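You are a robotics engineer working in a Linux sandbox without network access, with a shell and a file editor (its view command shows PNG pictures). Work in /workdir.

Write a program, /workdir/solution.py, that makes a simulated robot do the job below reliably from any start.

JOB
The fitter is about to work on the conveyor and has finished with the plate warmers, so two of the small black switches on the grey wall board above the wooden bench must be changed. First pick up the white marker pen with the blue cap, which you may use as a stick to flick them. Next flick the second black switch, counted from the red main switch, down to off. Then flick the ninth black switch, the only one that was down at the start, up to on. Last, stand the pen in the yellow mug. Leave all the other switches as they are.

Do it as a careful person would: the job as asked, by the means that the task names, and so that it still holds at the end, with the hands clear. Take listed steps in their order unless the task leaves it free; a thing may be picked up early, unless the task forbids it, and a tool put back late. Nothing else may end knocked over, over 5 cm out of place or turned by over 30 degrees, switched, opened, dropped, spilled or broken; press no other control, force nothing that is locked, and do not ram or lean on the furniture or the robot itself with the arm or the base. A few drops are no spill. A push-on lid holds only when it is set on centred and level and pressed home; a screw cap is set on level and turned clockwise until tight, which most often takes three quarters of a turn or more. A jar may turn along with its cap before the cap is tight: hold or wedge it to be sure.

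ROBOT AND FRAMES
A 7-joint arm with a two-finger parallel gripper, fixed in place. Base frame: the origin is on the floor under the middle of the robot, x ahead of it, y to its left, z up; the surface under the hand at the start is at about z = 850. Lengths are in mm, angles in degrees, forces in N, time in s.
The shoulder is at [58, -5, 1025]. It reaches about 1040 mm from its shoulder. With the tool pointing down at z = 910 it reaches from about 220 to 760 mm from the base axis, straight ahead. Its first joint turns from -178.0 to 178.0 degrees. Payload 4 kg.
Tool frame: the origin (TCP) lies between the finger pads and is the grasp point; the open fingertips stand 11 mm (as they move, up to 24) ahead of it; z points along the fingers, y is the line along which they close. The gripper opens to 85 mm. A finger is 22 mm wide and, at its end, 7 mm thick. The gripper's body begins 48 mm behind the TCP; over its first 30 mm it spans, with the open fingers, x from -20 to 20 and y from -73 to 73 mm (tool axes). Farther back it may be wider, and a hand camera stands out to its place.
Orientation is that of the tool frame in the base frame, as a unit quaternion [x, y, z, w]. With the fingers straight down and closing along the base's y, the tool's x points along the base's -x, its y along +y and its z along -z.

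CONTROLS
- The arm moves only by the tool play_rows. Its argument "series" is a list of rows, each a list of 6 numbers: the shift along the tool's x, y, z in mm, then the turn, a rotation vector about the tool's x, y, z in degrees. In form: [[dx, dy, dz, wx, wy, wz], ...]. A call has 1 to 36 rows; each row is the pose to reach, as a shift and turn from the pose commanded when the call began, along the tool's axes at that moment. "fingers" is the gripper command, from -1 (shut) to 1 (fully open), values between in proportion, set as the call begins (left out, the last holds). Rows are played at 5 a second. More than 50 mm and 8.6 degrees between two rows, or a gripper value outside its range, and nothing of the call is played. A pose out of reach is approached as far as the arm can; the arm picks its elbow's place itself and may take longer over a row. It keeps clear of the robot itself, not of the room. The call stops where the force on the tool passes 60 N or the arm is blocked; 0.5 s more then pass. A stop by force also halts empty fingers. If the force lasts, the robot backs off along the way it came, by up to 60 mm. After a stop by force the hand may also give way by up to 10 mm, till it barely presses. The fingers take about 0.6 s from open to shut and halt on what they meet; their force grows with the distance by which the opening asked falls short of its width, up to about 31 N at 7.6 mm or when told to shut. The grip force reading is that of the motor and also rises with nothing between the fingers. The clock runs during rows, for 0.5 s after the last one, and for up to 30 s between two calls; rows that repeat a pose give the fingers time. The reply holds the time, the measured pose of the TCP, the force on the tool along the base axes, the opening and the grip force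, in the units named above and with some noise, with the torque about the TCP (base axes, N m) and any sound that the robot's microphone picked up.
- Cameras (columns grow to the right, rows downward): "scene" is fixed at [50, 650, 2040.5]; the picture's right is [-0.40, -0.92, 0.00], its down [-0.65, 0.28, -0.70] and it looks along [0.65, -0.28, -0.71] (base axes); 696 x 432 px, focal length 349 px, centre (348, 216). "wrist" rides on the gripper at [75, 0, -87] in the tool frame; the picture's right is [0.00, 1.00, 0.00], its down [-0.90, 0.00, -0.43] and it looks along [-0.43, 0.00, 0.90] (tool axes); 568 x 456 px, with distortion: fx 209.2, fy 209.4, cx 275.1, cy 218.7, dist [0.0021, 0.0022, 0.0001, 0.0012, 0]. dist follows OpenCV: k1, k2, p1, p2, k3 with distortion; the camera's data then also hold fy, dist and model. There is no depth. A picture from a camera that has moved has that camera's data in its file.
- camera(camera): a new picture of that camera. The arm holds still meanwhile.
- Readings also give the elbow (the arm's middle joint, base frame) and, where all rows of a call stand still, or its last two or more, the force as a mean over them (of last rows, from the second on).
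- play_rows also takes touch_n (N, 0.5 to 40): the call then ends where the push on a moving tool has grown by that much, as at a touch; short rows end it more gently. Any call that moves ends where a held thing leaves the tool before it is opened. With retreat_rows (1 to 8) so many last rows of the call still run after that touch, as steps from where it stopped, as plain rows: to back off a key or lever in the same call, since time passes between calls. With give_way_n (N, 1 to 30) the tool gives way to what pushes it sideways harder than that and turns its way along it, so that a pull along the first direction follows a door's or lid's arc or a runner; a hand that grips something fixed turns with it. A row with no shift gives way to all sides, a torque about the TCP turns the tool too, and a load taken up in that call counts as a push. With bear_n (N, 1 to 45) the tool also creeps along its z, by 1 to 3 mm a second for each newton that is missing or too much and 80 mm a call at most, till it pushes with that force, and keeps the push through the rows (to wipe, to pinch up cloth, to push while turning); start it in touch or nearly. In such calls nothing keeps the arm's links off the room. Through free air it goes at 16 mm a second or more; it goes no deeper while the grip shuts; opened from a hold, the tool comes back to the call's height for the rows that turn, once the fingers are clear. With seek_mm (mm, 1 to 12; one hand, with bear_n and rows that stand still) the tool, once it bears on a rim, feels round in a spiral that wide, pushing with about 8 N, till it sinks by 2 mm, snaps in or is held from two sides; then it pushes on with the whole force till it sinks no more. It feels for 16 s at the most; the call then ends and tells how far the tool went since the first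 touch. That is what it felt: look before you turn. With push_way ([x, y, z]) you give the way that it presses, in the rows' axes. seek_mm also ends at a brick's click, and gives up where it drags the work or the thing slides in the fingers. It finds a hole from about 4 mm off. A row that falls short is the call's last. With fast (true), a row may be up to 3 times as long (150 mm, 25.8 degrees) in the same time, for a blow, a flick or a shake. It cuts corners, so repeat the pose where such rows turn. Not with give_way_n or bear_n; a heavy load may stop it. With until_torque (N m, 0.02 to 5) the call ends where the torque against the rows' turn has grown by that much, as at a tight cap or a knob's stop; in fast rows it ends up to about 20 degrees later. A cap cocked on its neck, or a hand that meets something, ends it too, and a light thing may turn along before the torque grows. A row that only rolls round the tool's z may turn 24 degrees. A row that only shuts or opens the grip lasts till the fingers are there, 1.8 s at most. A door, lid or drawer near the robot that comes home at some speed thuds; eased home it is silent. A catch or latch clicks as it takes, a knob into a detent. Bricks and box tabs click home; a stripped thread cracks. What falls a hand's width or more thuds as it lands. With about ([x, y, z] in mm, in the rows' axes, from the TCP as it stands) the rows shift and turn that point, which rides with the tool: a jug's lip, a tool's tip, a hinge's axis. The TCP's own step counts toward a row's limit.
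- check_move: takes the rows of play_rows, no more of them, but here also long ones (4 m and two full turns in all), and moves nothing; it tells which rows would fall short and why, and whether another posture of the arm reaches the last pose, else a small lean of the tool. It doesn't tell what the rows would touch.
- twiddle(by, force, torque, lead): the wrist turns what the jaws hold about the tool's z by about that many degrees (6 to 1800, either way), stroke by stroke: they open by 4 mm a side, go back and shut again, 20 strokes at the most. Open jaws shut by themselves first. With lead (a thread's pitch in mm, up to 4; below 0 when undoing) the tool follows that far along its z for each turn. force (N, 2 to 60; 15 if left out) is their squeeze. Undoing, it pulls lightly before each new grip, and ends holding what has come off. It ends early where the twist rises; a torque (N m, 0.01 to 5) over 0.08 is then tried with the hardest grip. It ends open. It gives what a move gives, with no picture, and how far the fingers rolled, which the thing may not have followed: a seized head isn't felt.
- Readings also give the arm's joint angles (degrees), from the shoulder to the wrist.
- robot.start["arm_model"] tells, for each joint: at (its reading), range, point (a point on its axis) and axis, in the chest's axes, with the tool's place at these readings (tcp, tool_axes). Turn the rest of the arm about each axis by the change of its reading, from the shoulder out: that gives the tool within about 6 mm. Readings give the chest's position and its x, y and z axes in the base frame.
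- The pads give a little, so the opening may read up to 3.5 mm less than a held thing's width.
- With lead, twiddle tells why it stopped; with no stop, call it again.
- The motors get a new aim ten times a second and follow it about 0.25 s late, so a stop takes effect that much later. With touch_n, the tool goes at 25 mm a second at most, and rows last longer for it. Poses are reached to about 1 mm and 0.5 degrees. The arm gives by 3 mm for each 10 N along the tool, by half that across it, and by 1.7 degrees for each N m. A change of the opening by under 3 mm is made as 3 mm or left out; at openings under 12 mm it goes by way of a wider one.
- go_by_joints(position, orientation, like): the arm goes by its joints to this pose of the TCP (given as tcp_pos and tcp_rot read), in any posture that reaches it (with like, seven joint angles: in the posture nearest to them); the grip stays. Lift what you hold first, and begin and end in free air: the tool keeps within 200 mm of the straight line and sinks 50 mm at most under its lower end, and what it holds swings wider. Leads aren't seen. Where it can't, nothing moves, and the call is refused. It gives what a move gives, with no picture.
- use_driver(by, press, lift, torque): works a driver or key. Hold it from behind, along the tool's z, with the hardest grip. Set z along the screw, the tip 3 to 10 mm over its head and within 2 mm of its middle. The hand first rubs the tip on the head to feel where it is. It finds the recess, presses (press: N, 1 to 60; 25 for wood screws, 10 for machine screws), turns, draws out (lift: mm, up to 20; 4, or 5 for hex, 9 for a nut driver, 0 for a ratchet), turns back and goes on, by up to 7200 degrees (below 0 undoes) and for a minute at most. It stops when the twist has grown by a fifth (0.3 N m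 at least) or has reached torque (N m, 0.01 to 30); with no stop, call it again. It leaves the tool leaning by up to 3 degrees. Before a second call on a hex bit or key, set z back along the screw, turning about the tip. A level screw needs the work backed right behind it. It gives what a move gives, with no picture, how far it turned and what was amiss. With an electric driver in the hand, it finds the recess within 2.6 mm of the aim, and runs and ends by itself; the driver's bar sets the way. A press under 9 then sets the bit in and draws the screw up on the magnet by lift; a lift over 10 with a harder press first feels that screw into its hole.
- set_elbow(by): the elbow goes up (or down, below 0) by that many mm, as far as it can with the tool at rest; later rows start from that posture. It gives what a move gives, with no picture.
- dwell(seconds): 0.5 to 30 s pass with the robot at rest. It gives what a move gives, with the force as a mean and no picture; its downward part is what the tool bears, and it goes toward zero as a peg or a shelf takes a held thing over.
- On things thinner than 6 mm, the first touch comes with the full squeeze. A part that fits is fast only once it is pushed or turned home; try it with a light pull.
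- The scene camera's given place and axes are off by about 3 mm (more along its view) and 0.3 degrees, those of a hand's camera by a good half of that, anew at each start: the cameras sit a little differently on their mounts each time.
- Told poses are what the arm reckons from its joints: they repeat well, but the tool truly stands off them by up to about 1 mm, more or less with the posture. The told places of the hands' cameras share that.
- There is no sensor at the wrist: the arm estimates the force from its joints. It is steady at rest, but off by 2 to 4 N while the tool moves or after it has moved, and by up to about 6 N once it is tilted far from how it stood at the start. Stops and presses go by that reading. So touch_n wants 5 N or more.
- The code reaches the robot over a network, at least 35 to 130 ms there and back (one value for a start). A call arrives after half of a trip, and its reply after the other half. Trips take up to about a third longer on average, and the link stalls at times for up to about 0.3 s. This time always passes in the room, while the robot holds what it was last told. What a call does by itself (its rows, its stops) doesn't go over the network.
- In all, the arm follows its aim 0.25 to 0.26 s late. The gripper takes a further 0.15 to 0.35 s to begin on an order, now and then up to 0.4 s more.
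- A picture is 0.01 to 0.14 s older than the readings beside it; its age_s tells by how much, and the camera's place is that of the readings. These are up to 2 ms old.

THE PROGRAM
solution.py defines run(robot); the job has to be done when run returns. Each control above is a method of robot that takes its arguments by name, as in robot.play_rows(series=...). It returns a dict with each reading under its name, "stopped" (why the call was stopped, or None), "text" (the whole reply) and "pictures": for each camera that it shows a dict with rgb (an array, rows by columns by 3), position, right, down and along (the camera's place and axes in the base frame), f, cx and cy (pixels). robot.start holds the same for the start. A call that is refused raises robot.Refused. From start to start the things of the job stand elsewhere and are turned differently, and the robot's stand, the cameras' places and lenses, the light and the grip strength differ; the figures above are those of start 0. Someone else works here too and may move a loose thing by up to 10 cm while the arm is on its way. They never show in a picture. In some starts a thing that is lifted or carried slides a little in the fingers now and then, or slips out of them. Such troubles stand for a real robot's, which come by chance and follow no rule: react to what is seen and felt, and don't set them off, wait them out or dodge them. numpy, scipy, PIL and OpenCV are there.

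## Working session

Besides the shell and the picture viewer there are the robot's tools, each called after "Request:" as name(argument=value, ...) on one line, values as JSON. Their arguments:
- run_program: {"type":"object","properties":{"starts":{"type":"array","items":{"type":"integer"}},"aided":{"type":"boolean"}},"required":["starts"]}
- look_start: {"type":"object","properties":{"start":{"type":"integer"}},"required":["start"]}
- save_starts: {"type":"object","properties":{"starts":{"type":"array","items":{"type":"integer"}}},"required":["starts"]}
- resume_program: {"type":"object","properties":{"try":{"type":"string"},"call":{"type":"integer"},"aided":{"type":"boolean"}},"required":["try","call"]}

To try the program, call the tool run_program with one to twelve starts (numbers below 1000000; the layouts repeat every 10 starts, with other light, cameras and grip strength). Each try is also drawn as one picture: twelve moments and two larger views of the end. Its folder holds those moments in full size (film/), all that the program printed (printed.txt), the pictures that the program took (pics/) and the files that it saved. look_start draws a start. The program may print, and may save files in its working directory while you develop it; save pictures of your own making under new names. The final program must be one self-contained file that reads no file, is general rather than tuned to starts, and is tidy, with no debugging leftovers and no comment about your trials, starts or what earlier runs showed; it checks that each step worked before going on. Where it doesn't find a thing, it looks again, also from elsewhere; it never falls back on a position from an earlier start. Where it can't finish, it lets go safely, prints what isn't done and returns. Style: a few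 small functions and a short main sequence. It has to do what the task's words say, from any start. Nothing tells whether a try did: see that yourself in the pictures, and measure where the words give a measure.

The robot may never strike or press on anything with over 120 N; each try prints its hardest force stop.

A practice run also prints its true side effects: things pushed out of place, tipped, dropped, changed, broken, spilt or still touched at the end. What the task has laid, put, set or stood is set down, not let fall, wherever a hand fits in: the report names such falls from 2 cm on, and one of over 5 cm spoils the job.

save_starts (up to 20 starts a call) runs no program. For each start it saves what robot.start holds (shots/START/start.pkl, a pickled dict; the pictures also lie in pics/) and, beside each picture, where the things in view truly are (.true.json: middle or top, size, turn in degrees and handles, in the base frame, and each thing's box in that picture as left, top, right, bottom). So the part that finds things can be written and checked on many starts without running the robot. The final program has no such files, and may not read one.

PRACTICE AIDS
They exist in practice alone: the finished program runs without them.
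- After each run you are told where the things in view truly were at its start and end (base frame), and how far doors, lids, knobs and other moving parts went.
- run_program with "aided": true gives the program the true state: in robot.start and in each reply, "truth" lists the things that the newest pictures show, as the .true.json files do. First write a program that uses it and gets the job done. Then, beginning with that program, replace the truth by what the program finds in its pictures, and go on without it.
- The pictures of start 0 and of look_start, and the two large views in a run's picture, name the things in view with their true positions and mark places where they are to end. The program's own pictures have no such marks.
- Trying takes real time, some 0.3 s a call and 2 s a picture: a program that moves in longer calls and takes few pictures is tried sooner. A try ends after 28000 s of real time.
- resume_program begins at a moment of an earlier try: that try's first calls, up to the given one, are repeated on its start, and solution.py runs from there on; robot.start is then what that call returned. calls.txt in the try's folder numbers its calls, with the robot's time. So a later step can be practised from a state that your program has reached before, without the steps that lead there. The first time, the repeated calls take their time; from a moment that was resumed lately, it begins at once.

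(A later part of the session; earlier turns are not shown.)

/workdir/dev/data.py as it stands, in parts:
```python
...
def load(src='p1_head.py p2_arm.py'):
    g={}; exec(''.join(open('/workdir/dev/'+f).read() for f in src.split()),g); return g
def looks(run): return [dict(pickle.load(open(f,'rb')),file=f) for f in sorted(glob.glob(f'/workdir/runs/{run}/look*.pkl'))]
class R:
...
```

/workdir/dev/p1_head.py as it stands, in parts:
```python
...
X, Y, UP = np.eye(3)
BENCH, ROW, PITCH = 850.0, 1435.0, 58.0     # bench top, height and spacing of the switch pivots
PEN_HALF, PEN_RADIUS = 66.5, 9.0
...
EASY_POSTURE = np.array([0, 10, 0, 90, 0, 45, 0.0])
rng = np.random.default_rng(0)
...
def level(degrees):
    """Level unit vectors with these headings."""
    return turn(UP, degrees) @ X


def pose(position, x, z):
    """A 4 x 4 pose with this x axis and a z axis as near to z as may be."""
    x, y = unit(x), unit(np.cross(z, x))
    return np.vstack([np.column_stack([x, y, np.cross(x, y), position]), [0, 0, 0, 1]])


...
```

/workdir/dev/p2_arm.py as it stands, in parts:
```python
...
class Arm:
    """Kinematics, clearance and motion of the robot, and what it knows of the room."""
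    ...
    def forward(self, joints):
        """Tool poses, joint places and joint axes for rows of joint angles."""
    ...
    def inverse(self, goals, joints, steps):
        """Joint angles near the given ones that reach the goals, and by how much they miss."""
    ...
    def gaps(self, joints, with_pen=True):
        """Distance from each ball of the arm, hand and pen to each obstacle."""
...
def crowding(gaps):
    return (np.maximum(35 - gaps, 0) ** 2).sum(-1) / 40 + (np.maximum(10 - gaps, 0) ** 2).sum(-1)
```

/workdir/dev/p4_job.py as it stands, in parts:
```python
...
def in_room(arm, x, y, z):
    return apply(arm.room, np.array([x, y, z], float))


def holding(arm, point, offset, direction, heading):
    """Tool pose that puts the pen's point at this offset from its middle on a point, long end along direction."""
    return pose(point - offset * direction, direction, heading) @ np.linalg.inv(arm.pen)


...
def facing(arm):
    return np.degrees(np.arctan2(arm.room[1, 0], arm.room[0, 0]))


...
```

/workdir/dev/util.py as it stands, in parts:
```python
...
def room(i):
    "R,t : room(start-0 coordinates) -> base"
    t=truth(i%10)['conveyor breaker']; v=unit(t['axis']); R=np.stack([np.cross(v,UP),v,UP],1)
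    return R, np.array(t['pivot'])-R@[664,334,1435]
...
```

```bash
cd /workdir/dev; cat p1_head.py p2_arm.py
```

```text
"""Take the marker, flick the 2nd black switch down and the 9th up with it, stand it in the mug.

The pen is gripped crosswise near one end and held upright at the board, so that each switch is
pushed along the pen's axis: down with the short end, up with the long end.
The room frame has its origin on the floor under the main switch's pivot: x into the wall, y to
the left, z up. It is measured anew at each start. Lengths are in mm, angles in degrees.
"""
from itertools import product

import cv2
import numpy as np
from scipy.spatial.transform import Rotation

X, Y, UP = np.eye(3)
BENCH, ROW, PITCH = 850.0, 1435.0, 58.0     # bench top, height and spacing of the switch pivots
PEN_HALF, PEN_RADIUS = 66.5, 9.0
MUG_RADIUS, MUG_FLOOR, MUG_RIM = 39.0, BENCH + 8, BENCH + 92
OPENING = 38.0                              # of the empty hand

# Boxes (low corner, high corner) round what the arm keeps clear of: room frame, then base frame.
FURNITURE = np.array([
    [(-464, -890, 0), (86, 270, BENCH)],            # bench
    [(86, -2000, 0), (300, 2000, 3000)],            # wall
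    [(2, -750, 1300), (86, 50, 3000)],              # board and its conduits
    [(-32, -708, 1414), (2, 12, 1456)],             # switches
    [(-164, -810, 800), (-4, -410, 950)],           # test pump: tank, cylinder, lever, gauge, knob, hose
    [(-110, -530, 900), (-58, -425, 1110)],
    [(-100, -620, 1050), (-68, -500, 1175)],
    [(-100, -760, 1130), (-68, -620, 1260)],
    [(-160, -765, 900), (-70, -610, 1030)],
    [(-195, -745, 870), (-164, -695, 925)],
    [(-335, -815, 800), (-295, -580, 880)],
    [(-310, -865, 800), (-120, -800, 1010)],
    [(-435, -672, 800), (-373, -426, 868)],         # pliers
    [(-264, -135, 800), (-204, 150, 1120)],         # standpipes
    [(-150, -290, 800), (30, 170, 1020)]], float)   # taps
STAND = np.array([
    [(-80, 155, 700), (-20, 215, 1500)],            # mast and its head
    [(-85, 100, 1480), (60, 260, 1610)],
    [(5, -55, 700), (115, 55, 1060)]], float)       # the arm's own foot

# Balls (x, y, z, radius) that cover the hand, in the tool frame.
HAND = np.array([(x, side * y, z, r) for side in (-1, 1) for x, y, z, r in [
    (-5, 21, 16, 7), (5, 21, 16, 7), (0, 22, 0, 12), (0, 30, -16, 13), (0, 40, -30, 13), (0, 48, -48, 12),
    (0, 56, -70, 12), (0, 22, -65, 24), (52, 20, -165, 32)]] + [(0, 0, -100, 42), (0, 0, -140, 45)], float)
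EASY_POSTURE = np.array([0, 10, 0, 90, 0, 45, 0.0])
rng = np.random.default_rng(0)


class Trouble(Exception):
    """A step could not be done."""


class PenLost(Trouble):
    """The pen is no longer held well enough to work with."""


# ---------------------------------------------------------------- geometry

def unit(v):
    return v / np.linalg.norm(v, axis=-1, keepdims=True)


def turn(axis, degrees):
    return Rotation.from_rotvec(np.multiply.outer(degrees, axis), degrees=True).as_matrix()


def level(degrees):
    """Level unit vectors with these headings."""
    return turn(UP, degrees) @ X


def pose(position, x, z):
    """A 4 x 4 pose with this x axis and a z axis as near to z as may be."""
    x, y = unit(x), unit(np.cross(z, x))
    return np.vstack([np.column_stack([x, y, np.cross(x, y), position]), [0, 0, 0, 1]])


def shifted(frame, shift):
    return pose(shift, X, UP) @ frame


def apply(frame, points):
    return points @ np.swapaxes(frame[..., :3, :3], -1, -2) + frame[..., None, :3, 3].squeeze(-2 if frame.ndim == 2 else ())


def minimise(cost, guesses, spread, rounds=25, size=120, shrink=0.8):
    """Random search that narrows round the best guess. Returns the best guess and its cost."""
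    for k in range(rounds + 1):
        costs = cost(guesses)
        order = np.argsort(costs)
        best = guesses[order[0]]
        middle = guesses[order[:5]].mean(0) if k else best
        steps = rng.normal(size=(size,) + best.shape) * spread * shrink ** k
        guesses = np.concatenate([[best, middle], best + steps * rng.uniform(0.2, 1, (size,) + (1,) * best.ndim)])
    return best, costs[order[0]]


def distance(points, low, high, rounding=0.0):
    """Signed distance from points to boxes, each grown by its rounding in the level directions."""
    out = np.maximum(low - points[..., None, :], points[..., None, :] - high)
    beside = np.hypot(*np.moveaxis(np.maximum(out[..., :2], 0), -1, 0)) + np.minimum(out[..., :2].max(-1), 0) - rounding
    return np.hypot(np.maximum(beside, 0), np.maximum(out[..., 2], 0)) + np.minimum(np.maximum(beside, out[..., 2]), 0)


# ---------------------------------------------------------------- the arm

class Arm:
    """Kinematics, clearance and motion of the robot, and what it knows of the room."""

    def __init__(self, robot):
        self.robot, model = robot, robot.start["arm_model"]
        chest = np.array(robot.start["chest position"])
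        self.zero, self.axes = np.array(model["at"]), unit(np.array(model["axis"]))
        self.pivots, self.limits = np.array(model["point"]) + chest, np.array(model["range"]).T + [[4], [-4]]
        self.tool = pose(model["tcp"] + chest, *np.array(model["tool_axes"])[::2])
        self.reading = robot.start
        self.aim = self.measured()                  # the pose last commanded
        self.camera = np.linalg.solve(self.aim, [*robot.start["pictures"]["wrist"]["position"], 1])[:3]
        self.room = None                            # pose of the room frame
        self.mug = None                             # x, y and heading of the handle
        self.pen = None                             # in the tool frame: its middle, x along its long end
        self.cap_out = None                         # whether the cap is on the long end

    def measured(self):
        x, _, z = Rotation.from_quat(self.reading["tcp_rot"]).as_matrix().T
        return pose(self.reading["tcp_pos"], x, z)

    def look(self, camera="wrist"):
        return self.robot.camera(camera=camera)["pictures"][camera]

    def forward(self, joints):
        """Tool poses, joint places and joint axes for rows of joint angles."""
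        frame, places, axes = np.tile(np.eye(4), (len(joints), 1, 1)), [], []
        for axis, pivot, angles in zip(self.axes, self.pivots, (joints - self.zero).T):
            places.append(frame[:, :3, :3] @ pivot + frame[:, :3, 3])
            axes.append(frame[:, :3, :3] @ axis)
            frame[:, :3, :3] = frame[:, :3, :3] @ turn(axis, angles)
            frame[:, :3, 3] = places[-1] - frame[:, :3, :3] @ pivot
        return frame @ self.tool, np.stack(places, 1), np.stack(axes, 1)

    def inverse(self, goals, joints, steps):
        """Joint angles near the given ones that reach the goals, and by how much they miss."""
        for _ in range(steps):
            tool, places, axes = self.forward(joints)
            twist = Rotation.from_matrix(goals[:, :3, :3] @ tool[:, :3, :3].swapaxes(1, 2)).as_rotvec()
            miss = np.hstack([goals[:, :3, 3] - tool[:, :3, 3], 300 * twist])
            rates = np.dstack([np.cross(axes, tool[:, None, :3, 3] - places), 300 * axes])
            step = rates @ np.linalg.solve(rates.swapaxes(1, 2) @ rates + 200 * np.eye(6), miss[..., None])
            step = np.degrees(step[..., 0])
            joints = np.clip(joints + step / np.maximum(1, abs(step).max(1, keepdims=True) / 20), *self.limits)
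        return joints, np.linalg.norm(miss, axis=1)

    def gaps(self, joints, with_pen=True):
        """Distance from each ball of the arm, hand and pen to each obstacle."""
        tool, places, _ = self.forward(joints)
        shoulder, elbow, wrist = places[:, 1], places[:, 3], places[:, 5]
        links = np.concatenate([np.linspace(shoulder, elbow, 7)[2:], np.linspace(elbow, wrist, 5)[1:],
                                np.linspace(wrist, tool[:, :3, 3], 6)[1:3]]).swapaxes(0, 1)
        balls = np.vstack([HAND, [*self.camera, 26]])
        if with_pen and self.pen is not None:
            along = apply(self.pen, np.outer(np.linspace(-56, 56, 5), X))
            balls = np.vstack([balls, np.column_stack([along, np.full(5, 11)])])
        points = np.concatenate([links, apply(tool, balls[:, :3])], 1).astype(np.float32)
        radii = np.r_[52, 52, 52, 55, 65, 55, 48, 45, 55, 48, 45, balls[:, 3]]
        found = [distance(apply(np.linalg.inv(self.room), points), FURNITURE[:, 0], FURNITURE[:, 1]),
                 distance(points, STAND[:, 0], STAND[:, 1]) - 15]
        if self.mug is not None:
            feet = [*self.mug[:2], BENCH] + np.outer([0, 54], level(self.mug[2]))
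            found.append(distance(points, feet, feet + np.outer([92, 84], UP), [MUG_RADIUS, 20]))
        return (np.concatenate(found, 2) - radii[:, None]).reshape(len(joints), -1)

    def rank(self, options, dislike=0.0, seeds=24):
        """Rank options, each a run of nearby tool poses. Returns (option, first posture), best first."""
        options, now = np.array(options), np.array(self.reading["joint angles"])
        which = np.repeat(np.arange(len(options)), seeds)
        joints = EASY_POSTURE + rng.normal(size=(len(which), 7)) * [35, 20, 45, 20, 60, 50, 90]
        joints[::seeds] = now
        cost, postures = np.broadcast_to(dislike, len(options))[which].astype(float), []
        for goals in options[which].swapaxes(0, 1):
            joints, miss = self.inverse(goals, joints, 8 if postures else 30)
            postures.append(joints)
            gaps = self.gaps(joints, with_pen=False)
            slack = np.minimum(joints - self.limits[0], self.limits[1] - joints)
            cost += (crowding(gaps) + (np.maximum(20 - slack, 0) ** 2).sum(1) / 4) / options.shape[1]
            cost[(miss > 1) | (gaps.min(1) < -2)] = np.inf
        cost += 0.3 * np.linalg.norm((postures[0] - EASY_POSTURE) * [1, 1.5, 1, 0.3, 0.7, 0.3, 0.3], axis=1)
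        cost += 0.1 * np.linalg.norm(postures[0] - now, axis=1)
        return [(which[i], postures[0][i]) for i in np.argsort(cost)[:8] if np.isfinite(cost[i])]

    def route(self, goal):
        """Postures that lead clear of everything from the present one to the goal, or None."""
        ends = np.array([self.reading["joint angles"], goal])
        allowed = np.minimum(self.gaps(ends).min(0) - 4, 15)

        def knots(vias):
            first, last = np.broadcast_to(ends[:, None, None], (2, len(vias), 1, 7))
            return np.hstack([first, np.clip(vias, *self.limits), last])

        def along(ways, count):
            joints = np.linspace(ways[:, :-1], ways[:, 1:], count, endpoint=False, axis=2).reshape(-1, 7)
            return self.gaps(joints).reshape(len(ways), 3 * count, -1)

        def cost(vias):
            ways = knots(vias)
            gaps, legs = along(ways, 8), np.linalg.norm(np.diff(ways, axis=1), axis=2)
            crowded = crowding(gaps) + 30 * np.maximum(allowed - gaps, 0).sum(2)
            return legs.sum(1) + (crowded * np.repeat(legs + 10, 8, axis=1)).sum(1) / 160

        straight = np.linspace(*ends, 4)[None, 1:3]
        if along(knots(straight), 30).min() > 30:
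            return ends
        way = knots(minimise(cost, straight, 0.2 * np.linalg.norm(ends[1] - ends[0]) + 5, 12, 40)[0][None])
        return way[0] if (along(way, 30) > allowed).all() else None

    def travel(self, options, dislike=0.0):
        """Go through free air to the first pose of the best option, and return that option."""
        for _ in range(4):
            for index, goal in self.rank(options, dislike, max(8, 96 // len(options))):
                way = self.route(goal)
                if way is not None and self.follow(way):
                    self.move(options[index][0])
                    return options[index]
        raise Trouble("the arm finds no clear way")

    def follow(self, way):
        for start, end in zip(way, way[1:]):
            steps = np.linspace(start, end, 2 + int(abs(end - start).max() / 45))[1:]
            for joints, tool in zip(steps, self.forward(steps)[0]):
                try:
                    self.note(self.robot.go_by_joints(
                        position=tool[:3, 3].tolist(), like=joints.tolist(),
                        orientation=Rotation.from_matrix(tool[:3, :3]).as_quat().tolist()), tool)
                except self.robot.Refused:
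                    return False
                if self.reading["stopped"]:
                    return False
        return True

    def move(self, goal, step=30, **options):
        """Move the tool straight to a pose. Returns whether it got there without a stop."""
        change = np.linalg.solve(self.aim, goal)
        row = np.r_[change[:3, 3], Rotation.from_matrix(change[:3, :3]).as_rotvec(degrees=True)]
        count = min(36, 1 + int(max(np.linalg.norm(row[:3]) / step, np.linalg.norm(row[3:]) / 6)))
        self.note(self.robot.play_rows(series=np.linspace(0, row, count + 1)[1:].tolist(), **options), goal)
        return not self.reading["stopped"]

    def grip(self, opening):
        self.note(self.robot.play_rows(series=[[0] * 6] * 6, fingers=opening / 42.5 - 1), self.aim)

    def note(self, reading, goal):
        self.reading = reading
        self.aim = self.measured() if reading["stopped"] else goal
        if self.pen is not None and reading["width"] < 12:
            self.pen = None
            raise PenLost("the pen slipped out of the fingers")


def crowding(gaps):
    return (np.maximum(35 - gaps, 0) ** 2).sum(-1) / 40 + (np.maximum(10 - gaps, 0) ** 2).sum(-1)
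```

```bash
cd /workdir/dev; cat p4_job.py stub.py; cat data.py util.py mock.py; ls /workdir/runs
```

```text
# ---------------------------------------------------------------- the steps

def in_room(arm, x, y, z):
    return apply(arm.room, np.array([x, y, z], float))


def holding(arm, point, offset, direction, heading):
    """Tool pose that puts the pen's point at this offset from its middle on a point, long end along direction."""
    return pose(point - offset * direction, direction, heading) @ np.linalg.inv(arm.pen)


def view_from(arm, target, away, heading, pitch):
    """Tool pose whose camera has the target this far away, a little above the middle of its picture."""
    sight = level(heading) * np.cos(np.radians(pitch)) + UP * np.sin(np.radians(pitch))
    tool = pose(np.zeros(3), np.cross(sight, level(heading + 90)), sight)
    return shifted(tool, target - away * sight - apply(tool, arm.camera))


def facing(arm):
    return np.degrees(np.arctan2(arm.room[1, 0], arm.room[0, 0]))


def survey_board(arm):
    arm.room = coarse_room(arm)
    arm.travel([[view_from(arm, in_room(arm, 0, -6 * PITCH, ROW), 300, facing(arm), pitch)] for pitch in (0, -8, 8)], [0, 5, 5])
    arm.room = fine_room(arm)


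def survey_bench(arm):
    middle = in_room(arm, -270, -330, BENCH)
    arm.travel([[view_from(arm, middle, 420, facing(arm) + yaw, -80)] for yaw in (0, -30, 30)], [0, 10, 10])
    picture = arm.look()
    arm.mug = find_mug(arm, picture)
    return find_pen(arm, picture)


def grasps(pen):
    """Ways to take a pen (x, y, heading of the cap): poses over and at it, and how much each is disliked."""
    options, dislike = [], []
    for end, offset, pitch, roll in product((1, -1), (38, 28), (0, 10, 20), (0, -6, 6, -11, 11)):
        long_end = end * level(pen[2])
        tool = pose(np.zeros(3), long_end, turn(long_end, roll) @ -UP) @ pose(np.zeros(3), *turn(Y, pitch).T[::2])
        down = -tool[2, :3]
        depth = 24 - (PEN_RADIUS - 1.5 - 11 * abs(down[0]) - 22 * abs(down[1])) / down[2]
        if depth < 22:
            tool[:3, 3] = [*pen[:2], BENCH + PEN_RADIUS] - offset * long_end - depth * tool[:3, 2]
            options.append([shifted(tool, -back * tool[:3, 2]) for back in (90, 45, 20, 0)])
            dislike.append(15 * (end < 0) + 3 * (38 - offset) + 12 * (depth - 16.5))
    return options, dislike


def pick_pen(arm):
    pen = survey_bench(arm)
    for _ in range(6):
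        over, _, _, at = arm.travel(*grasps(pen))
        picture = arm.look()
        seen = find_pen(arm, picture)
        arm.mug = find_mug(arm, picture)
        if np.linalg.norm(seen[:2] - pen[:2]) > 8 or abs((seen[2] - pen[2] + 180) % 360 - 180) > 8:
            pen = seen
            continue
        correction = lying(seen) @ np.linalg.inv(lying(pen))
        at, pen = correction @ at, seen
        arm.move(shifted(at, -25 * at[:3, 2]))
        arm.look()
        arm.move(shifted(at, -8 * UP), step=5, touch_n=6)
        arm.move(shifted(arm.aim, 2.5 * UP))
        arm.grip(0)
        debug(arm, "shut", at[2, 3].round(1), at[2, :3].round(2))
        arm.cap_out = level(pen[2]) @ at[:3, 0] > 0
        held = np.linalg.solve(arm.measured(), lying(pen))
        arm.pen = pose(held[:3, 3] * [1, 0, 1], held[:3, 0] * [1, 0, 1] * (1 if arm.cap_out else -1), UP)
        arm.move(over)
        check_hold(arm, arm.look())
        return


def lying(pen):
    return pose([*pen[:2], BENCH + PEN_RADIUS], level(pen[2]), UP)


def flick(arm, number, up):
    sign, wall = (1 if up else -1), arm.room[:3, 0]

    def at(out, rise, heading, aside=0):
        point = in_room(arm, -out, aside - number * PITCH, ROW + sign * rise)
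        return holding(arm, point, sign * PEN_HALF, UP, heading)

    yaws = np.arange(-30, 31, 10)
    options = [[at(110, -36, level(facing(arm) + yaw)), at(20, -36, level(facing(arm) + yaw)), at(20, 15, level(facing(arm) + yaw))] for yaw in yaws]
    for o in options: o[2] = shifted(o[2], -25 * wall)
    heading = arm.travel(options, abs(yaws) * 0.7)[0][:3, 2]
    check_hold(arm, arm.look())
    arm.move(at(20, -36, heading))
    check_hold(arm, arm.look())
    arm.move(at(20, -24, heading))
    for rise in range(-20, 30, 4):
        arm.move(at(20 + np.clip((rise + 12) / 4, 0, 4), rise, heading))
        end = np.linalg.solve(arm.room, arm.measured() @ arm.pen @ [sign * PEN_HALF, 0, 0, 1])
        print(f"[{rise} {sign * (end[2] - ROW):.0f} {-end[0]:.0f} F{arm.reading['contact_force'][2]:.0f}]", end="")
        if sign * (end[2] - ROW) > 1:
            break
    print()
    arm.move(at(35, -30, heading))
    arm.move(at(110, -36, heading))
    check_hold(arm, arm.look())
    arm.travel([[view_from(arm, in_room(arm, 0, -(number + side) * PITCH, ROW), 240, facing(arm), 0)] for side in (-1, 1)])
    check_hold(arm, arm.look())


def placings(arm):
    options, dislike = [], []
    for heading, lean in product(range(0, 360, 15), (8, 15, 22)):
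        forward = level(heading)
        down = -UP * np.cos(np.radians(lean)) - forward * np.sin(np.radians(lean))
        foot = [*arm.mug[:2], MUG_FLOOR + 3] - forward * 42 * np.tan(np.radians(lean))
        tool = holding(arm, foot, PEN_HALF, down, forward)
        options.append([shifted(tool, lift * UP) for lift in (120, 60, 0)] + [shifted(tool, -40 * tool[:3, 2])])
        dislike.append(2 * abs(lean - 15))
    return options, dislike


def stand_pen(arm):
    arm.travel([[view_from(arm, np.array([*arm.mug[:2], MUG_RIM]) + side * 70 * level(facing(arm) + yaw + 90), 280, facing(arm) + yaw, -75)]
                for yaw in range(-30, 91, 30) for side in (-1, 1)])
    picture = arm.look()
    arm.mug = find_mug(arm, picture)
    check_hold(arm, picture)
    over, _, at, back = arm.travel(*placings(arm))
    picture = arm.look()
    arm.mug = find_mug(arm, picture)
    check_hold(arm, picture)
    arm.move(shifted(at, -8 * UP), step=5, touch_n=6)
    debug(arm, "floor", at[2, 3])
    arm.look()
    arm.pen = None
    arm.grip(OPENING)
    arm.move(back)
    arm.move(shifted(back, 100 * UP))
    arm.look()
    survey_bench(arm)


def run(robot):
    arm = Arm(robot)
    arm.grip(OPENING)
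    survey_board(arm)
    todo = [lambda: flick(arm, 2, False), lambda: flick(arm, 9, True), lambda: stand_pen(arm)]
    for _ in range(5):
        try:
            pick_pen(arm)
            while todo:
                todo[0]()
                todo.pop(0)
            return
        except PenLost as e:
            print(e)
            arm.grip(OPENING)


import pickle, time
T = {}
def tnote(r):
    for t in r.get('truth', []): T[t['name']] = t
_look = Arm.look
N = [0]
def look(self, camera='wrist'):
    import inspect
    r = self.robot.camera(camera=camera); tnote(r)
    pickle.dump(dict(pic=r['pictures'][camera], truth=r.get('truth'), tool=self.measured(), pen=self.pen, cap_out=self.cap_out, room=self.room, where=inspect.stack()[1].function, reading={k: v for k, v in self.reading.items() if k not in ('pictures', 'truth')}), open(f'look{N[0]:02d}.pkl', 'wb')); N[0] += 1
    return r['pictures'][camera]
Arm.look = look
_note = Arm.note
def note(self, reading, goal):
    if reading['stopped']: print('STOP', reading['t'], reading['stopped'][:50], reading['tcp_pos'], reading['contact_force'])
    _note(self, reading, goal)
Arm.note = note
_follow = Arm.follow
def follow(self, way):
    ok = _follow(self, way)
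    if not ok: print('FOLLOW FAILED', way.round().tolist(), self.reading['joint angles'])
    return ok
Arm.follow = follow
def debug(arm, *a):
    r = arm.reading; print(*a, '| z', r['tcp_pos'][2], 'F', r['contact_force'], 'w', r['width'], r.get('sound', ''))
def coarse_room(arm):
    tnote(arm.robot.start)
    t = T['conveyor breaker']; v = unit(np.array(t['axis'])); p = np.array(t['pivot']) + 116 * v; p[2] = 0
    return pose(p, np.cross(v, UP), UP)
def fine_room(arm):
    arm.look(); return arm.room
def find_mug(arm, picture):
    t = T['mug']; return np.r_[(np.array(t['centre']) - 17 * level(t['yaw']))[:2], t['yaw']]
def find_pen(arm, picture):
    t = T['marker pen']; return np.r_[t['centre'][:2], t['yaw']]
def check_hold(arm, picture):
    t = T['marker pen']; c = np.linalg.solve(arm.measured(), [*t['centre'], 1])[:3]
    if abs(c - arm.pen[:3, 3]).max() > 2.5: print('  hold', arm.reading['t'], c.round(1), arm.pen[:3, 3].round(1), t['yaw'], t['tilt'], arm.reading['width'])
    if abs(c[0] - arm.pen[0, 3]) < 40: arm.pen[0, 3] = c[0]
import glob,pickle,numpy as np,cv2,os,re
np.set_printoptions(precision=1,suppress=True,linewidth=170)
def load(src='p1_head.py p2_arm.py'):
    g={}; exec(''.join(open('/workdir/dev/'+f).read() for f in src.split()),g); return g
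def looks(run): return [dict(pickle.load(open(f,'rb')),file=f) for f in sorted(glob.glob(f'/workdir/runs/{run}/look*.pkl'))]
class R:
    def __init__(s,i): s.start=pickle.load(open(f'/workdir/shots/{i}/start.pkl','rb'))
from lib0 import *
import json
def shot(i): return pickle.load(open(f'/workdir/shots/{i}/start.pkl','rb'))
def truth(i):
    th={}
    for c in ('scene','wrist'):
        for t in json.load(open(f'/workdir/shots/{i}/pics/000_{c}.true.json'))['things']: th.setdefault(t['name'],t)
    return th
def room(i):
    "R,t : room(start-0 coordinates) -> base"
    t=truth(i%10)['conveyor breaker']; v=unit(t['axis']); R=np.stack([np.cross(v,UP),v,UP],1)
    return R, np.array(t['pivot'])-R@[664,334,1435]
def ray(p,uv):
    K=np.array([[p['f'],0,p['cx']],[0,p.get('fy',p['f']),p['cy']],[0,0,1]])
    n=cv2.undistortPoints(np.array(uv,float).reshape(-1,1,2),K,np.array(p.get('dist',np.zeros(5)),float))[:,0]
    return unit(n[:,:1]*p['right']+n[:,1:]*p['down']+p['along'])
def proj(p,X):
    K=np.array([[p['f'],0,p['cx']],[0,p.get('fy',p['f']),p['cy']],[0,0,1]])
    c=(np.reshape(X,(-1,3))-p['position'])@np.array([p['right'],p['down'],p['along']]).T
    return cv2.projectPoints(c,np.zeros(3),np.zeros(3),K,np.array(p.get('dist',np.zeros(5)),float))[0][:,0]
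def tri(obs):
    A=np.zeros((3,3));b=np.zeros(3)
    for p,uv in obs:
        d=ray(p,uv)[0];M=np.eye(3)-np.outer(d,d);A+=M;b+=M@p['position']
    X=np.linalg.solve(A,b); return X,[float(np.round(np.linalg.norm(proj(p,X)[0]-uv),1)) for p,uv in obs]
def inroom(i,cam):
    p=dict(shot(i)['pictures'][cam]);R,t=room(i)
    p['position']=R.T@(p['position']-t)
    for k in('right','down','along'):p[k]=R.T@p[k]
    return p
def box(im,p,lo,hi,s,col):
    c=np.array([[x,y,z] for x in (lo[0],hi[0]) for y in (lo[1],hi[1]) for z in (lo[2],hi[2])],float)
    for a in range(8):
        for b in (1,2,4):
            if not a&b:
                X=np.linspace(c[a],c[a|b],30); ok=(X-p['position'])@p['along']>30
                cc=(X-p['position']); ok&=np.linalg.norm(cc,axis=1)<2.2*(cc@p['along'])
                if ok.sum()>1: cv2.polylines(im,[((proj(p,X[ok])+.5)*s).astype(np.int32)],False,col,1)
import sys,time,os; sys.path.insert(0,'/workdir/dev')
from util import *
import runpy
class Mock:
    class Refused(Exception): pass
    def __init__(s,i):
        s.start=shot(i); s.arm=Arm(s.start); s.q=np.array(s.start['joint angles']); s.truth=list(truth(i).values()); s.start['truth']=s.truth; s.calls=0; s.trav=0
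    def rep(s):
        s.calls+=1
        p,R,_,_=s.arm.fk(s.q); return dict(t=0,tcp_pos=p[0].round(1).tolist(),tcp_rot=Rot.from_matrix(R[0]).as_quat().tolist(),contact_force=[0,0,0],width=18,gripper_force=0,stopped=None,**{'joint angles':s.q.round(1).tolist()})
    def go_by_joints(s,position,orientation,like): s.trav+=np.abs(s.q-like).max(); s.q=np.array(like); return s.rep()
    def play_rows(s,series,**k):
        p,R,_,_=s.arm.fk(s.q)
        for r in series: s.q=s.arm.ik(p[0]+R[0]@r[:3],R[0]@Rot.from_rotvec(r[3:],degrees=True).as_matrix(),s.q,8)[0][0]
        return s.rep()
    def camera(s,camera): return {'pictures':{camera:None},'truth':s.truth}
if __name__=='__main__':
    os.chdir('/tmp')
    for i in map(int,sys.argv[1:]):
        g={}; exec(open('/workdir/solution.py').read(),g); g['debug']=lambda *a:None; g['check_hold']=lambda *a:None
        A=g['Arm']; tr=A.travel; ro=A.route; st={'f':0}
        def route(s,goal):
            w=ro(s,goal); st['f']+=w is None; st['w']=w; return w
        def travel(s,o,d=0.):
            import inspect; t=time.time(); st['f']=0; r=tr(s,o,d); k=[j for j,x in enumerate(o) if x is r][0]; w=st['w']
            print('  ',inspect.stack()[1].function,k,np.broadcast_to(d,len(o))[k].round(),np.array(s.reading['joint angles']).round(),'gap',s.gaps(w[-1:]).min().round(),'len',np.linalg.norm(np.diff(w,axis=0),axis=1).sum().round(),np.linalg.norm(w[0]-w[-1]).round(),'fails',st['f'],round(time.time()-t,1)); return r
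        A.travel=travel; A.route=route
        m=Mock(i); t=time.time()
        try: g['run'](m)
        except g['Trouble'] as e: print('TROUBLE',e)
        print(i,'time',round(time.time()-t),'calls',m.calls,'deg',round(m.trav))
002_start0
003_start0
004_start0
005_start0
006_start0
007_start1
007_start2
008_start1
008_start10
008_start3
008_start4
008_start5
008_start6
008_start7
008_start8
008_start9
```

```bash
cd /workdir/dev; cat > montage.py <<'E'
import sys
from data import *
def montage(ims,cols,name,s=1):
    ims=[cv2.resize(i,None,fx=s,fy=s,interpolation=cv2.INTER_AREA if s<1 else cv2.INTER_CUBIC) for i in ims]
    h=max(i.shape[0] for i in ims);w=max(i.shape[1] for i in ims)
    out=np.zeros((h*((len(ims)+cols-1)//cols),w*cols,3),np.uint8)
    for k,i in enumerate(ims): out[k//cols*h:k//cols*h+i.shape[0],k%cols*w:k%cols*w+i.shape[1]]=i
    cv2.imwrite(name,out[...,::-1])
if __name__=='__main__':
    L=looks(sys.argv[1]); ims=[]
    for k,l in enumerate(L):
        im=np.array(l['pic']['rgb']).copy(); cv2.putText(im,f"{k} {l['where']}",(5,440),0,1,(255,0,255),2); ims.append(im)
    montage(ims,4,'/tmp/m.png',.75)
E
python3 montage.py 008_start3
```

```text
(no output)
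```

View /tmp/m.png

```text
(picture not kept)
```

```bash
cd /workdir/dev; python3 -c "
from montage import *
montage([R(i).start['pictures']['scene']['rgb'] for i in range(12)],3,'/tmp/s.png',.8)"
```

```text
(no output)
```

View /tmp/s.png

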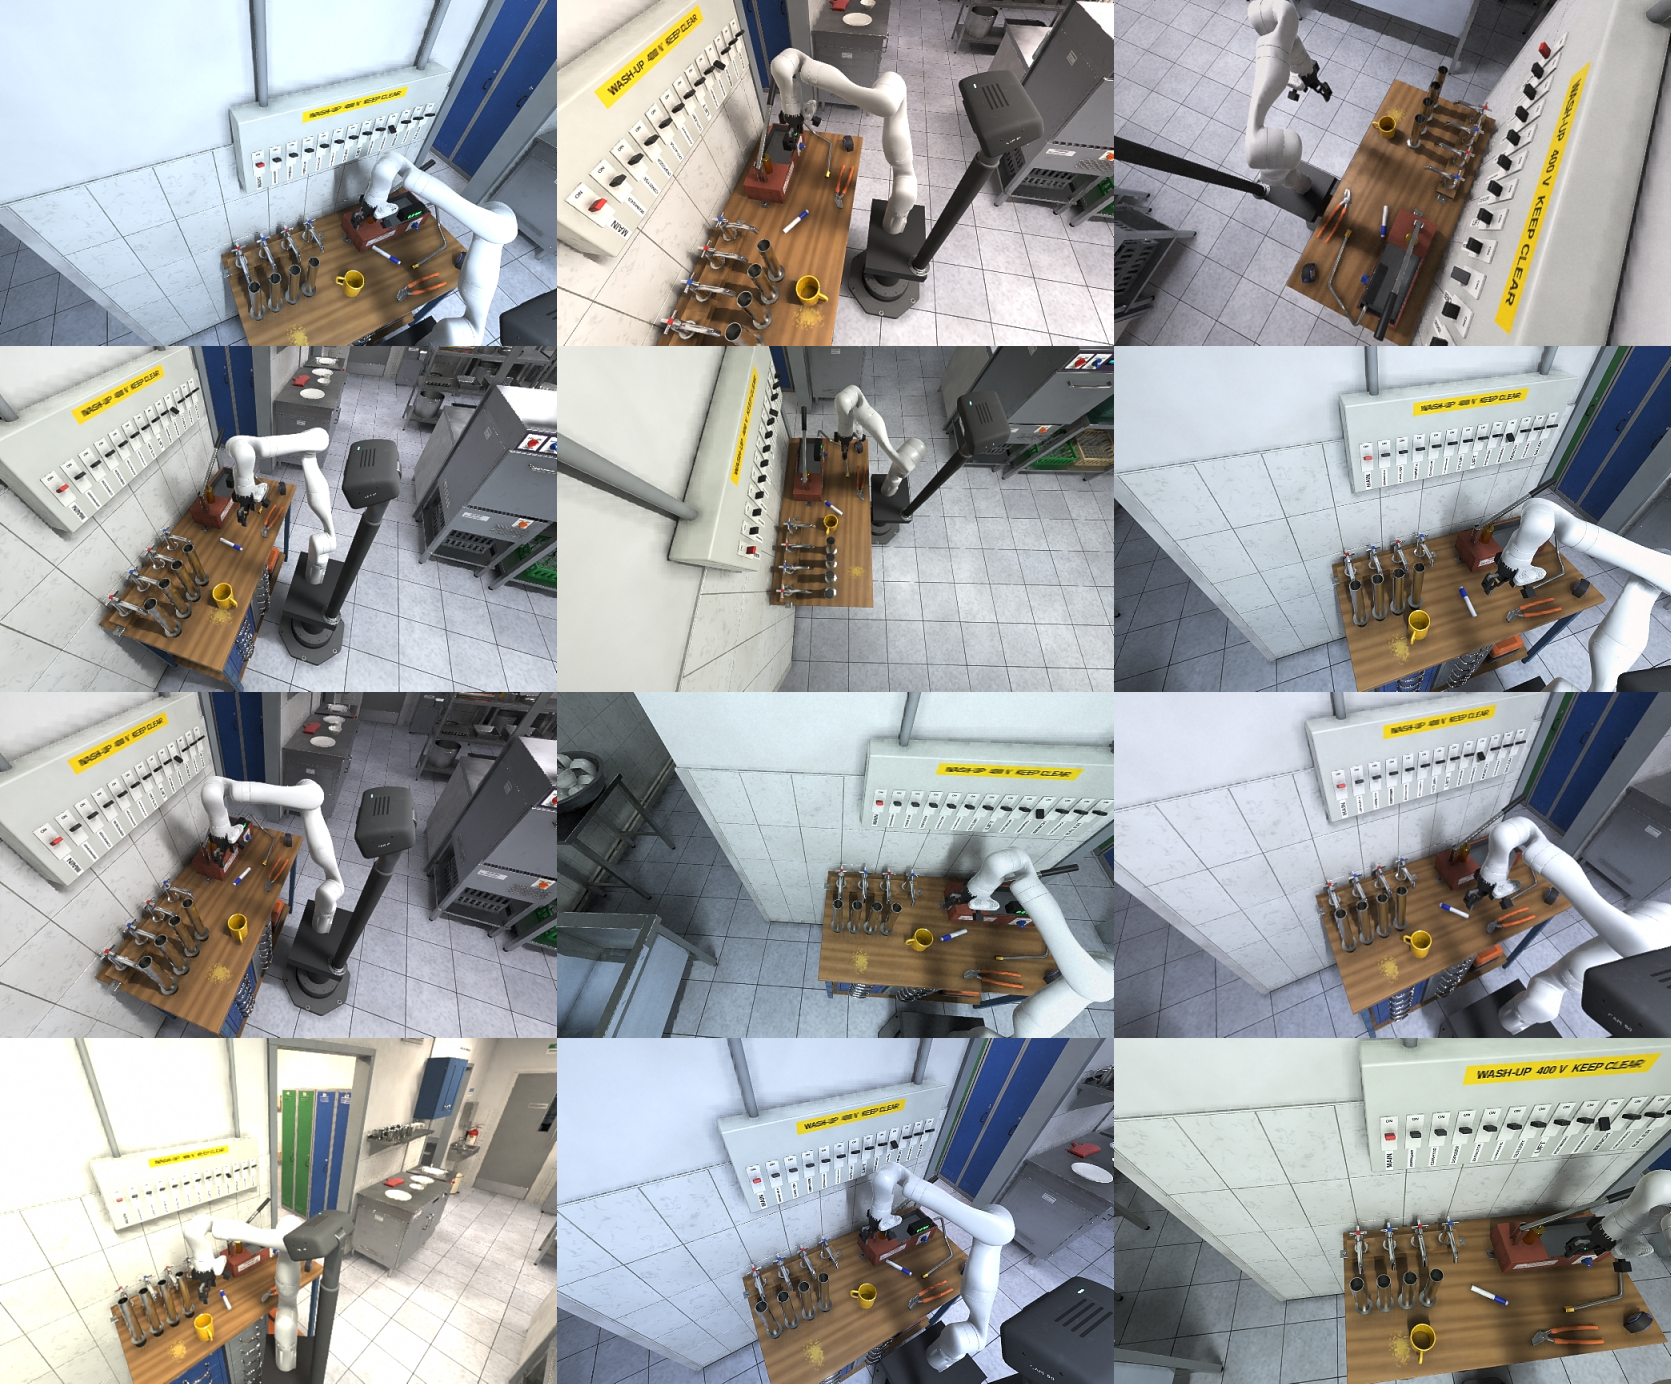

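```bash
cd /workdir/dev; cat > t_flip.py <<'E'
from data import *
import util
g=load('p1_head.py p2_arm.py p4_job.py'); globals().update({k:v for k,v in g.items() if not k.startswith('__') and k!='R'})
print(np.array(R(0).start['arm_model']['range']).T)
for i in range(10):
    a=Arm(R(i)); Rr,t=util.room(i); p=Rr@[664,450,0]+t; a.room=pose(p,Rr[:,0],UP)
    a.pen=pose([38,0,16.5],X,UP)
    out=[]
    for yaw in range(-40,41,10):
        T=holding(a,in_room(a,-22,-9*PITCH,ROW-10),-PEN_HALF,-UP,level(facing(a)+yaw))
        q=EASY_POSTURE+rng.normal(size=(300,7))*[45,30,60,20,70,50,100]
        q,miss=a.inverse(np.tile(T,(300,1,1)),q,40); q=q[miss<1]
        tool,pl,ax=a.forward(q); tip=in_room(a,-22,-9*PITCH,ROW-10)
        lev=abs((np.cross(tip-pl,UP)*ax).sum(-1))
        gp=a.gaps(q,False); cr=crowding(gp)
        ok=(gp.min(1)>0)
        c=np.where(ok,lev[:,4:].max(1)+cr,1e9); k=c.argmin()
        out.append((c[k],yaw,q[k].round(),lev[k].round(),gp[k].min().round(),cr[k].round()))
    out.sort(key=lambda o:o[0])
    print(i,(p).round(),round(facing(a)));
    for o in out[:1]+[o for o in out if o[1]==0]: print('   ',*o[1:])
E
python3 t_flip.py
```

```text
[[-175. -126. -175.    2. -175. -117. -175.]
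 [ 175.  126.  175.  145.  175.  117.  175.]]
0 [664. 450.   0.] 0
    10 [ 74. -30.  66. 103. -62.  -2. -91.] [  0.  87. 281. 571.  10.   6.   0.] 6.0 229.0
    0 [ 70. -23.  59. 106. 123.  15.  77.] [  0. 129. 222. 593.  80.  76.   0.] 6.0 221.0
1 [714. 450.   0.] 0
    10 [ 89. -30.  78.  97. -59.  -3. -92.] [  0.  57. 308. 560.  15.  10.   0.] 6.0 229.0
    0 [ -84.   24.  -97.   97.  -54.  -16. -103.] [  0. 141. 252. 578.  88.  73.   0.] 6.0 221.0
2 [ 550. -664.    0.] -90
    10 [  4. -28.  78.  97. -56.  -8. -96.] [  0.  79. 297. 565.  47.  37.   0.] 6.0 229.0
    0 [  4. -19.  79. 100. 125.  18.  73.] [  0.  75. 206. 593.  97.  97.   0.] 6.0 220.0
3 [764. 350.   0.] 0
    0 [-75.  30. -80.  85. -59.  -4. -91.] [  0. 344. 310. 558.  22.   8.   0.] 6.0 224.0
    0 [-75.  30. -80.  85. -59.  -4. -91.] [  0. 344. 310. 558.  22.   8.   0.] 6.0 224.0
4 [664. 550.   0.] 0
    20 [ 83. -29.  65. 103. 118.   1.  89.] [  0.  99. 276. 573.   5.   7.   0.] 6.0 251.0
    0 [ 65. -14.  46. 107. 118.  22.  70.] [  0. 274. 118. 610. 115. 109.   0.] 6.0 220.0
5 [764. 350.   0.] 0
    0 [-75.  30. -80.  84. -59.  -4. -91.] [  0. 344. 309. 559.  21.   8.   0.] 6.0 224.0
    0 [-75.  30. -80.  84. -59.  -4. -91.] [  0. 344. 309. 559.  21.   8.   0.] 6.0 224.0
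6 [764. 400.   0.] 0
    10 [-74.  31. -80.  83. -53.   6. -96.] [  0. 304. 325. 551.  35.  36.   0.] 6.0 230.0
    0 [-72.  27. -82.  88. -54. -10. -99.] [  0. 325. 286. 567.  56.  50.   0.] 6.0 223.0
7 [714. 400.   0.] 0
    10 [ 86. -30.  83.  94. 123.  -6.  87.] [  0.  82. 315. 553.  34.  20.   0.] 6.0 230.0
    0 [ -87.   26.  -95.   95.  -52.  -10. -102.] [  0. 156. 283. 571.  56.  67.   0.] 6.0 223.0
8 [764. 350.   0.] 0
    0 [ 99. -30.  94.  88. 118.   4.  91.] [  0. 273. 316. 556.  22.   7.   0.] 6.0 225.0
    0 [ 99. -30.  94.  88. 118.   4.  91.] [  0. 273. 316. 556.  22.   7.   0.] 6.0 225.0
9 [ 788. -222.    0.] -45
    0 [ 45. -29.  86.  93. 124.   5.  85.] [  0. 164. 308. 560.  29.  30.   0.] 6.0 224.0
    0 [ 45. -29.  86.  93. 124.   5.  85.] [  0. 164. 308. 560.  29.  30.   0.] 6.0 224.0
```

Request:
save_starts(starts=[20,21,22,23,24,25,26,27,28,29,30,31,32,33,34,35,36,37,38,39])

```text
shots/20: start.pkl, pics/000_scene.true.json, pics/000_wrist.true.json
shots/21: start.pkl, pics/000_scene.true.json, pics/000_wrist.true.json
shots/22: start.pkl, pics/000_scene.true.json, pics/000_wrist.true.json
shots/23: start.pkl, pics/000_scene.true.json, pics/000_wrist.true.json
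shots/24: start.pkl, pics/000_scene.true.json, pics/000_wrist.true.json
shots/25: start.pkl, pics/000_scene.true.json, pics/000_wrist.true.json
shots/26: start.pkl, pics/000_scene.true.json, pics/000_wrist.true.json
shots/27: start.pkl, pics/000_scene.true.json, pics/000_wrist.true.json
shots/28: start.pkl, pics/000_scene.true.json, pics/000_wrist.true.json
shots/29: start.pkl, pics/000_scene.true.json, pics/000_wrist.true.json
shots/30: start.pkl, pics/000_scene.true.json, pics/000_wrist.true.json
shots/31: start.pkl, pics/000_scene.true.json, pics/000_wrist.true.json
shots/32: start.pkl, pics/000_scene.true.json, pics/000_wrist.true.json
shots/33: start.pkl, pics/000_scene.true.json, pics/000_wrist.true.json
shots/34: start.pkl, pics/000_scene.true.json, pics/000_wrist.true.json
shots/35: start.pkl, pics/000_scene.true.json, pics/000_wrist.true.json
shots/36: start.pkl, pics/000_scene.true.json, pics/000_wrist.true.json
shots/37: start.pkl, pics/000_scene.true.json, pics/000_wrist.true.json
shots/38: start.pkl, pics/000_scene.true.json, pics/000_wrist.true.json
shots/39: start.pkl, pics/000_scene.true.json, pics/000_wrist.true.json
```

Request:
save_starts(starts=[40,41,42,43,44,45,46,47,48,49,50,51,52,53,54,55,56,57,58,59])

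```text
shots/40: start.pkl, pics/000_scene.true.json, pics/000_wrist.true.json
shots/41: start.pkl, pics/000_scene.true.json, pics/000_wrist.true.json
shots/42: start.pkl, pics/000_scene.true.json, pics/000_wrist.true.json
shots/43: start.pkl, pics/000_scene.true.json, pics/000_wrist.true.json
shots/44: start.pkl, pics/000_scene.true.json, pics/000_wrist.true.json
shots/45: start.pkl, pics/000_scene.true.json, pics/000_wrist.true.json
shots/46: start.pkl, pics/000_scene.true.json, pics/000_wrist.true.json
shots/47: start.pkl, pics/000_scene.true.json, pics/000_wrist.true.json
shots/48: start.pkl, pics/000_scene.true.json, pics/000_wrist.true.json
shots/49: start.pkl, pics/000_scene.true.json, pics/000_wrist.true.json
shots/50: start.pkl, pics/000_scene.true.json, pics/000_wrist.true.json
shots/51: start.pkl, pics/000_scene.true.json, pics/000_wrist.true.json
shots/52: start.pkl, pics/000_scene.true.json, pics/000_wrist.true.json
shots/53: start.pkl, pics/000_scene.true.json, pics/000_wrist.true.json
shots/54: start.pkl, pics/000_scene.true.json, pics/000_wrist.true.json
shots/55: start.pkl, pics/000_scene.true.json, pics/000_wrist.true.json
shots/56: start.pkl, pics/000_scene.true.json, pics/000_wrist.true.json
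shots/57: start.pkl, pics/000_scene.true.json, pics/000_wrist.true.json
shots/58: start.pkl, pics/000_scene.true.json, pics/000_wrist.true.json
shots/59: start.pkl, pics/000_scene.true.json, pics/000_wrist.true.json
```

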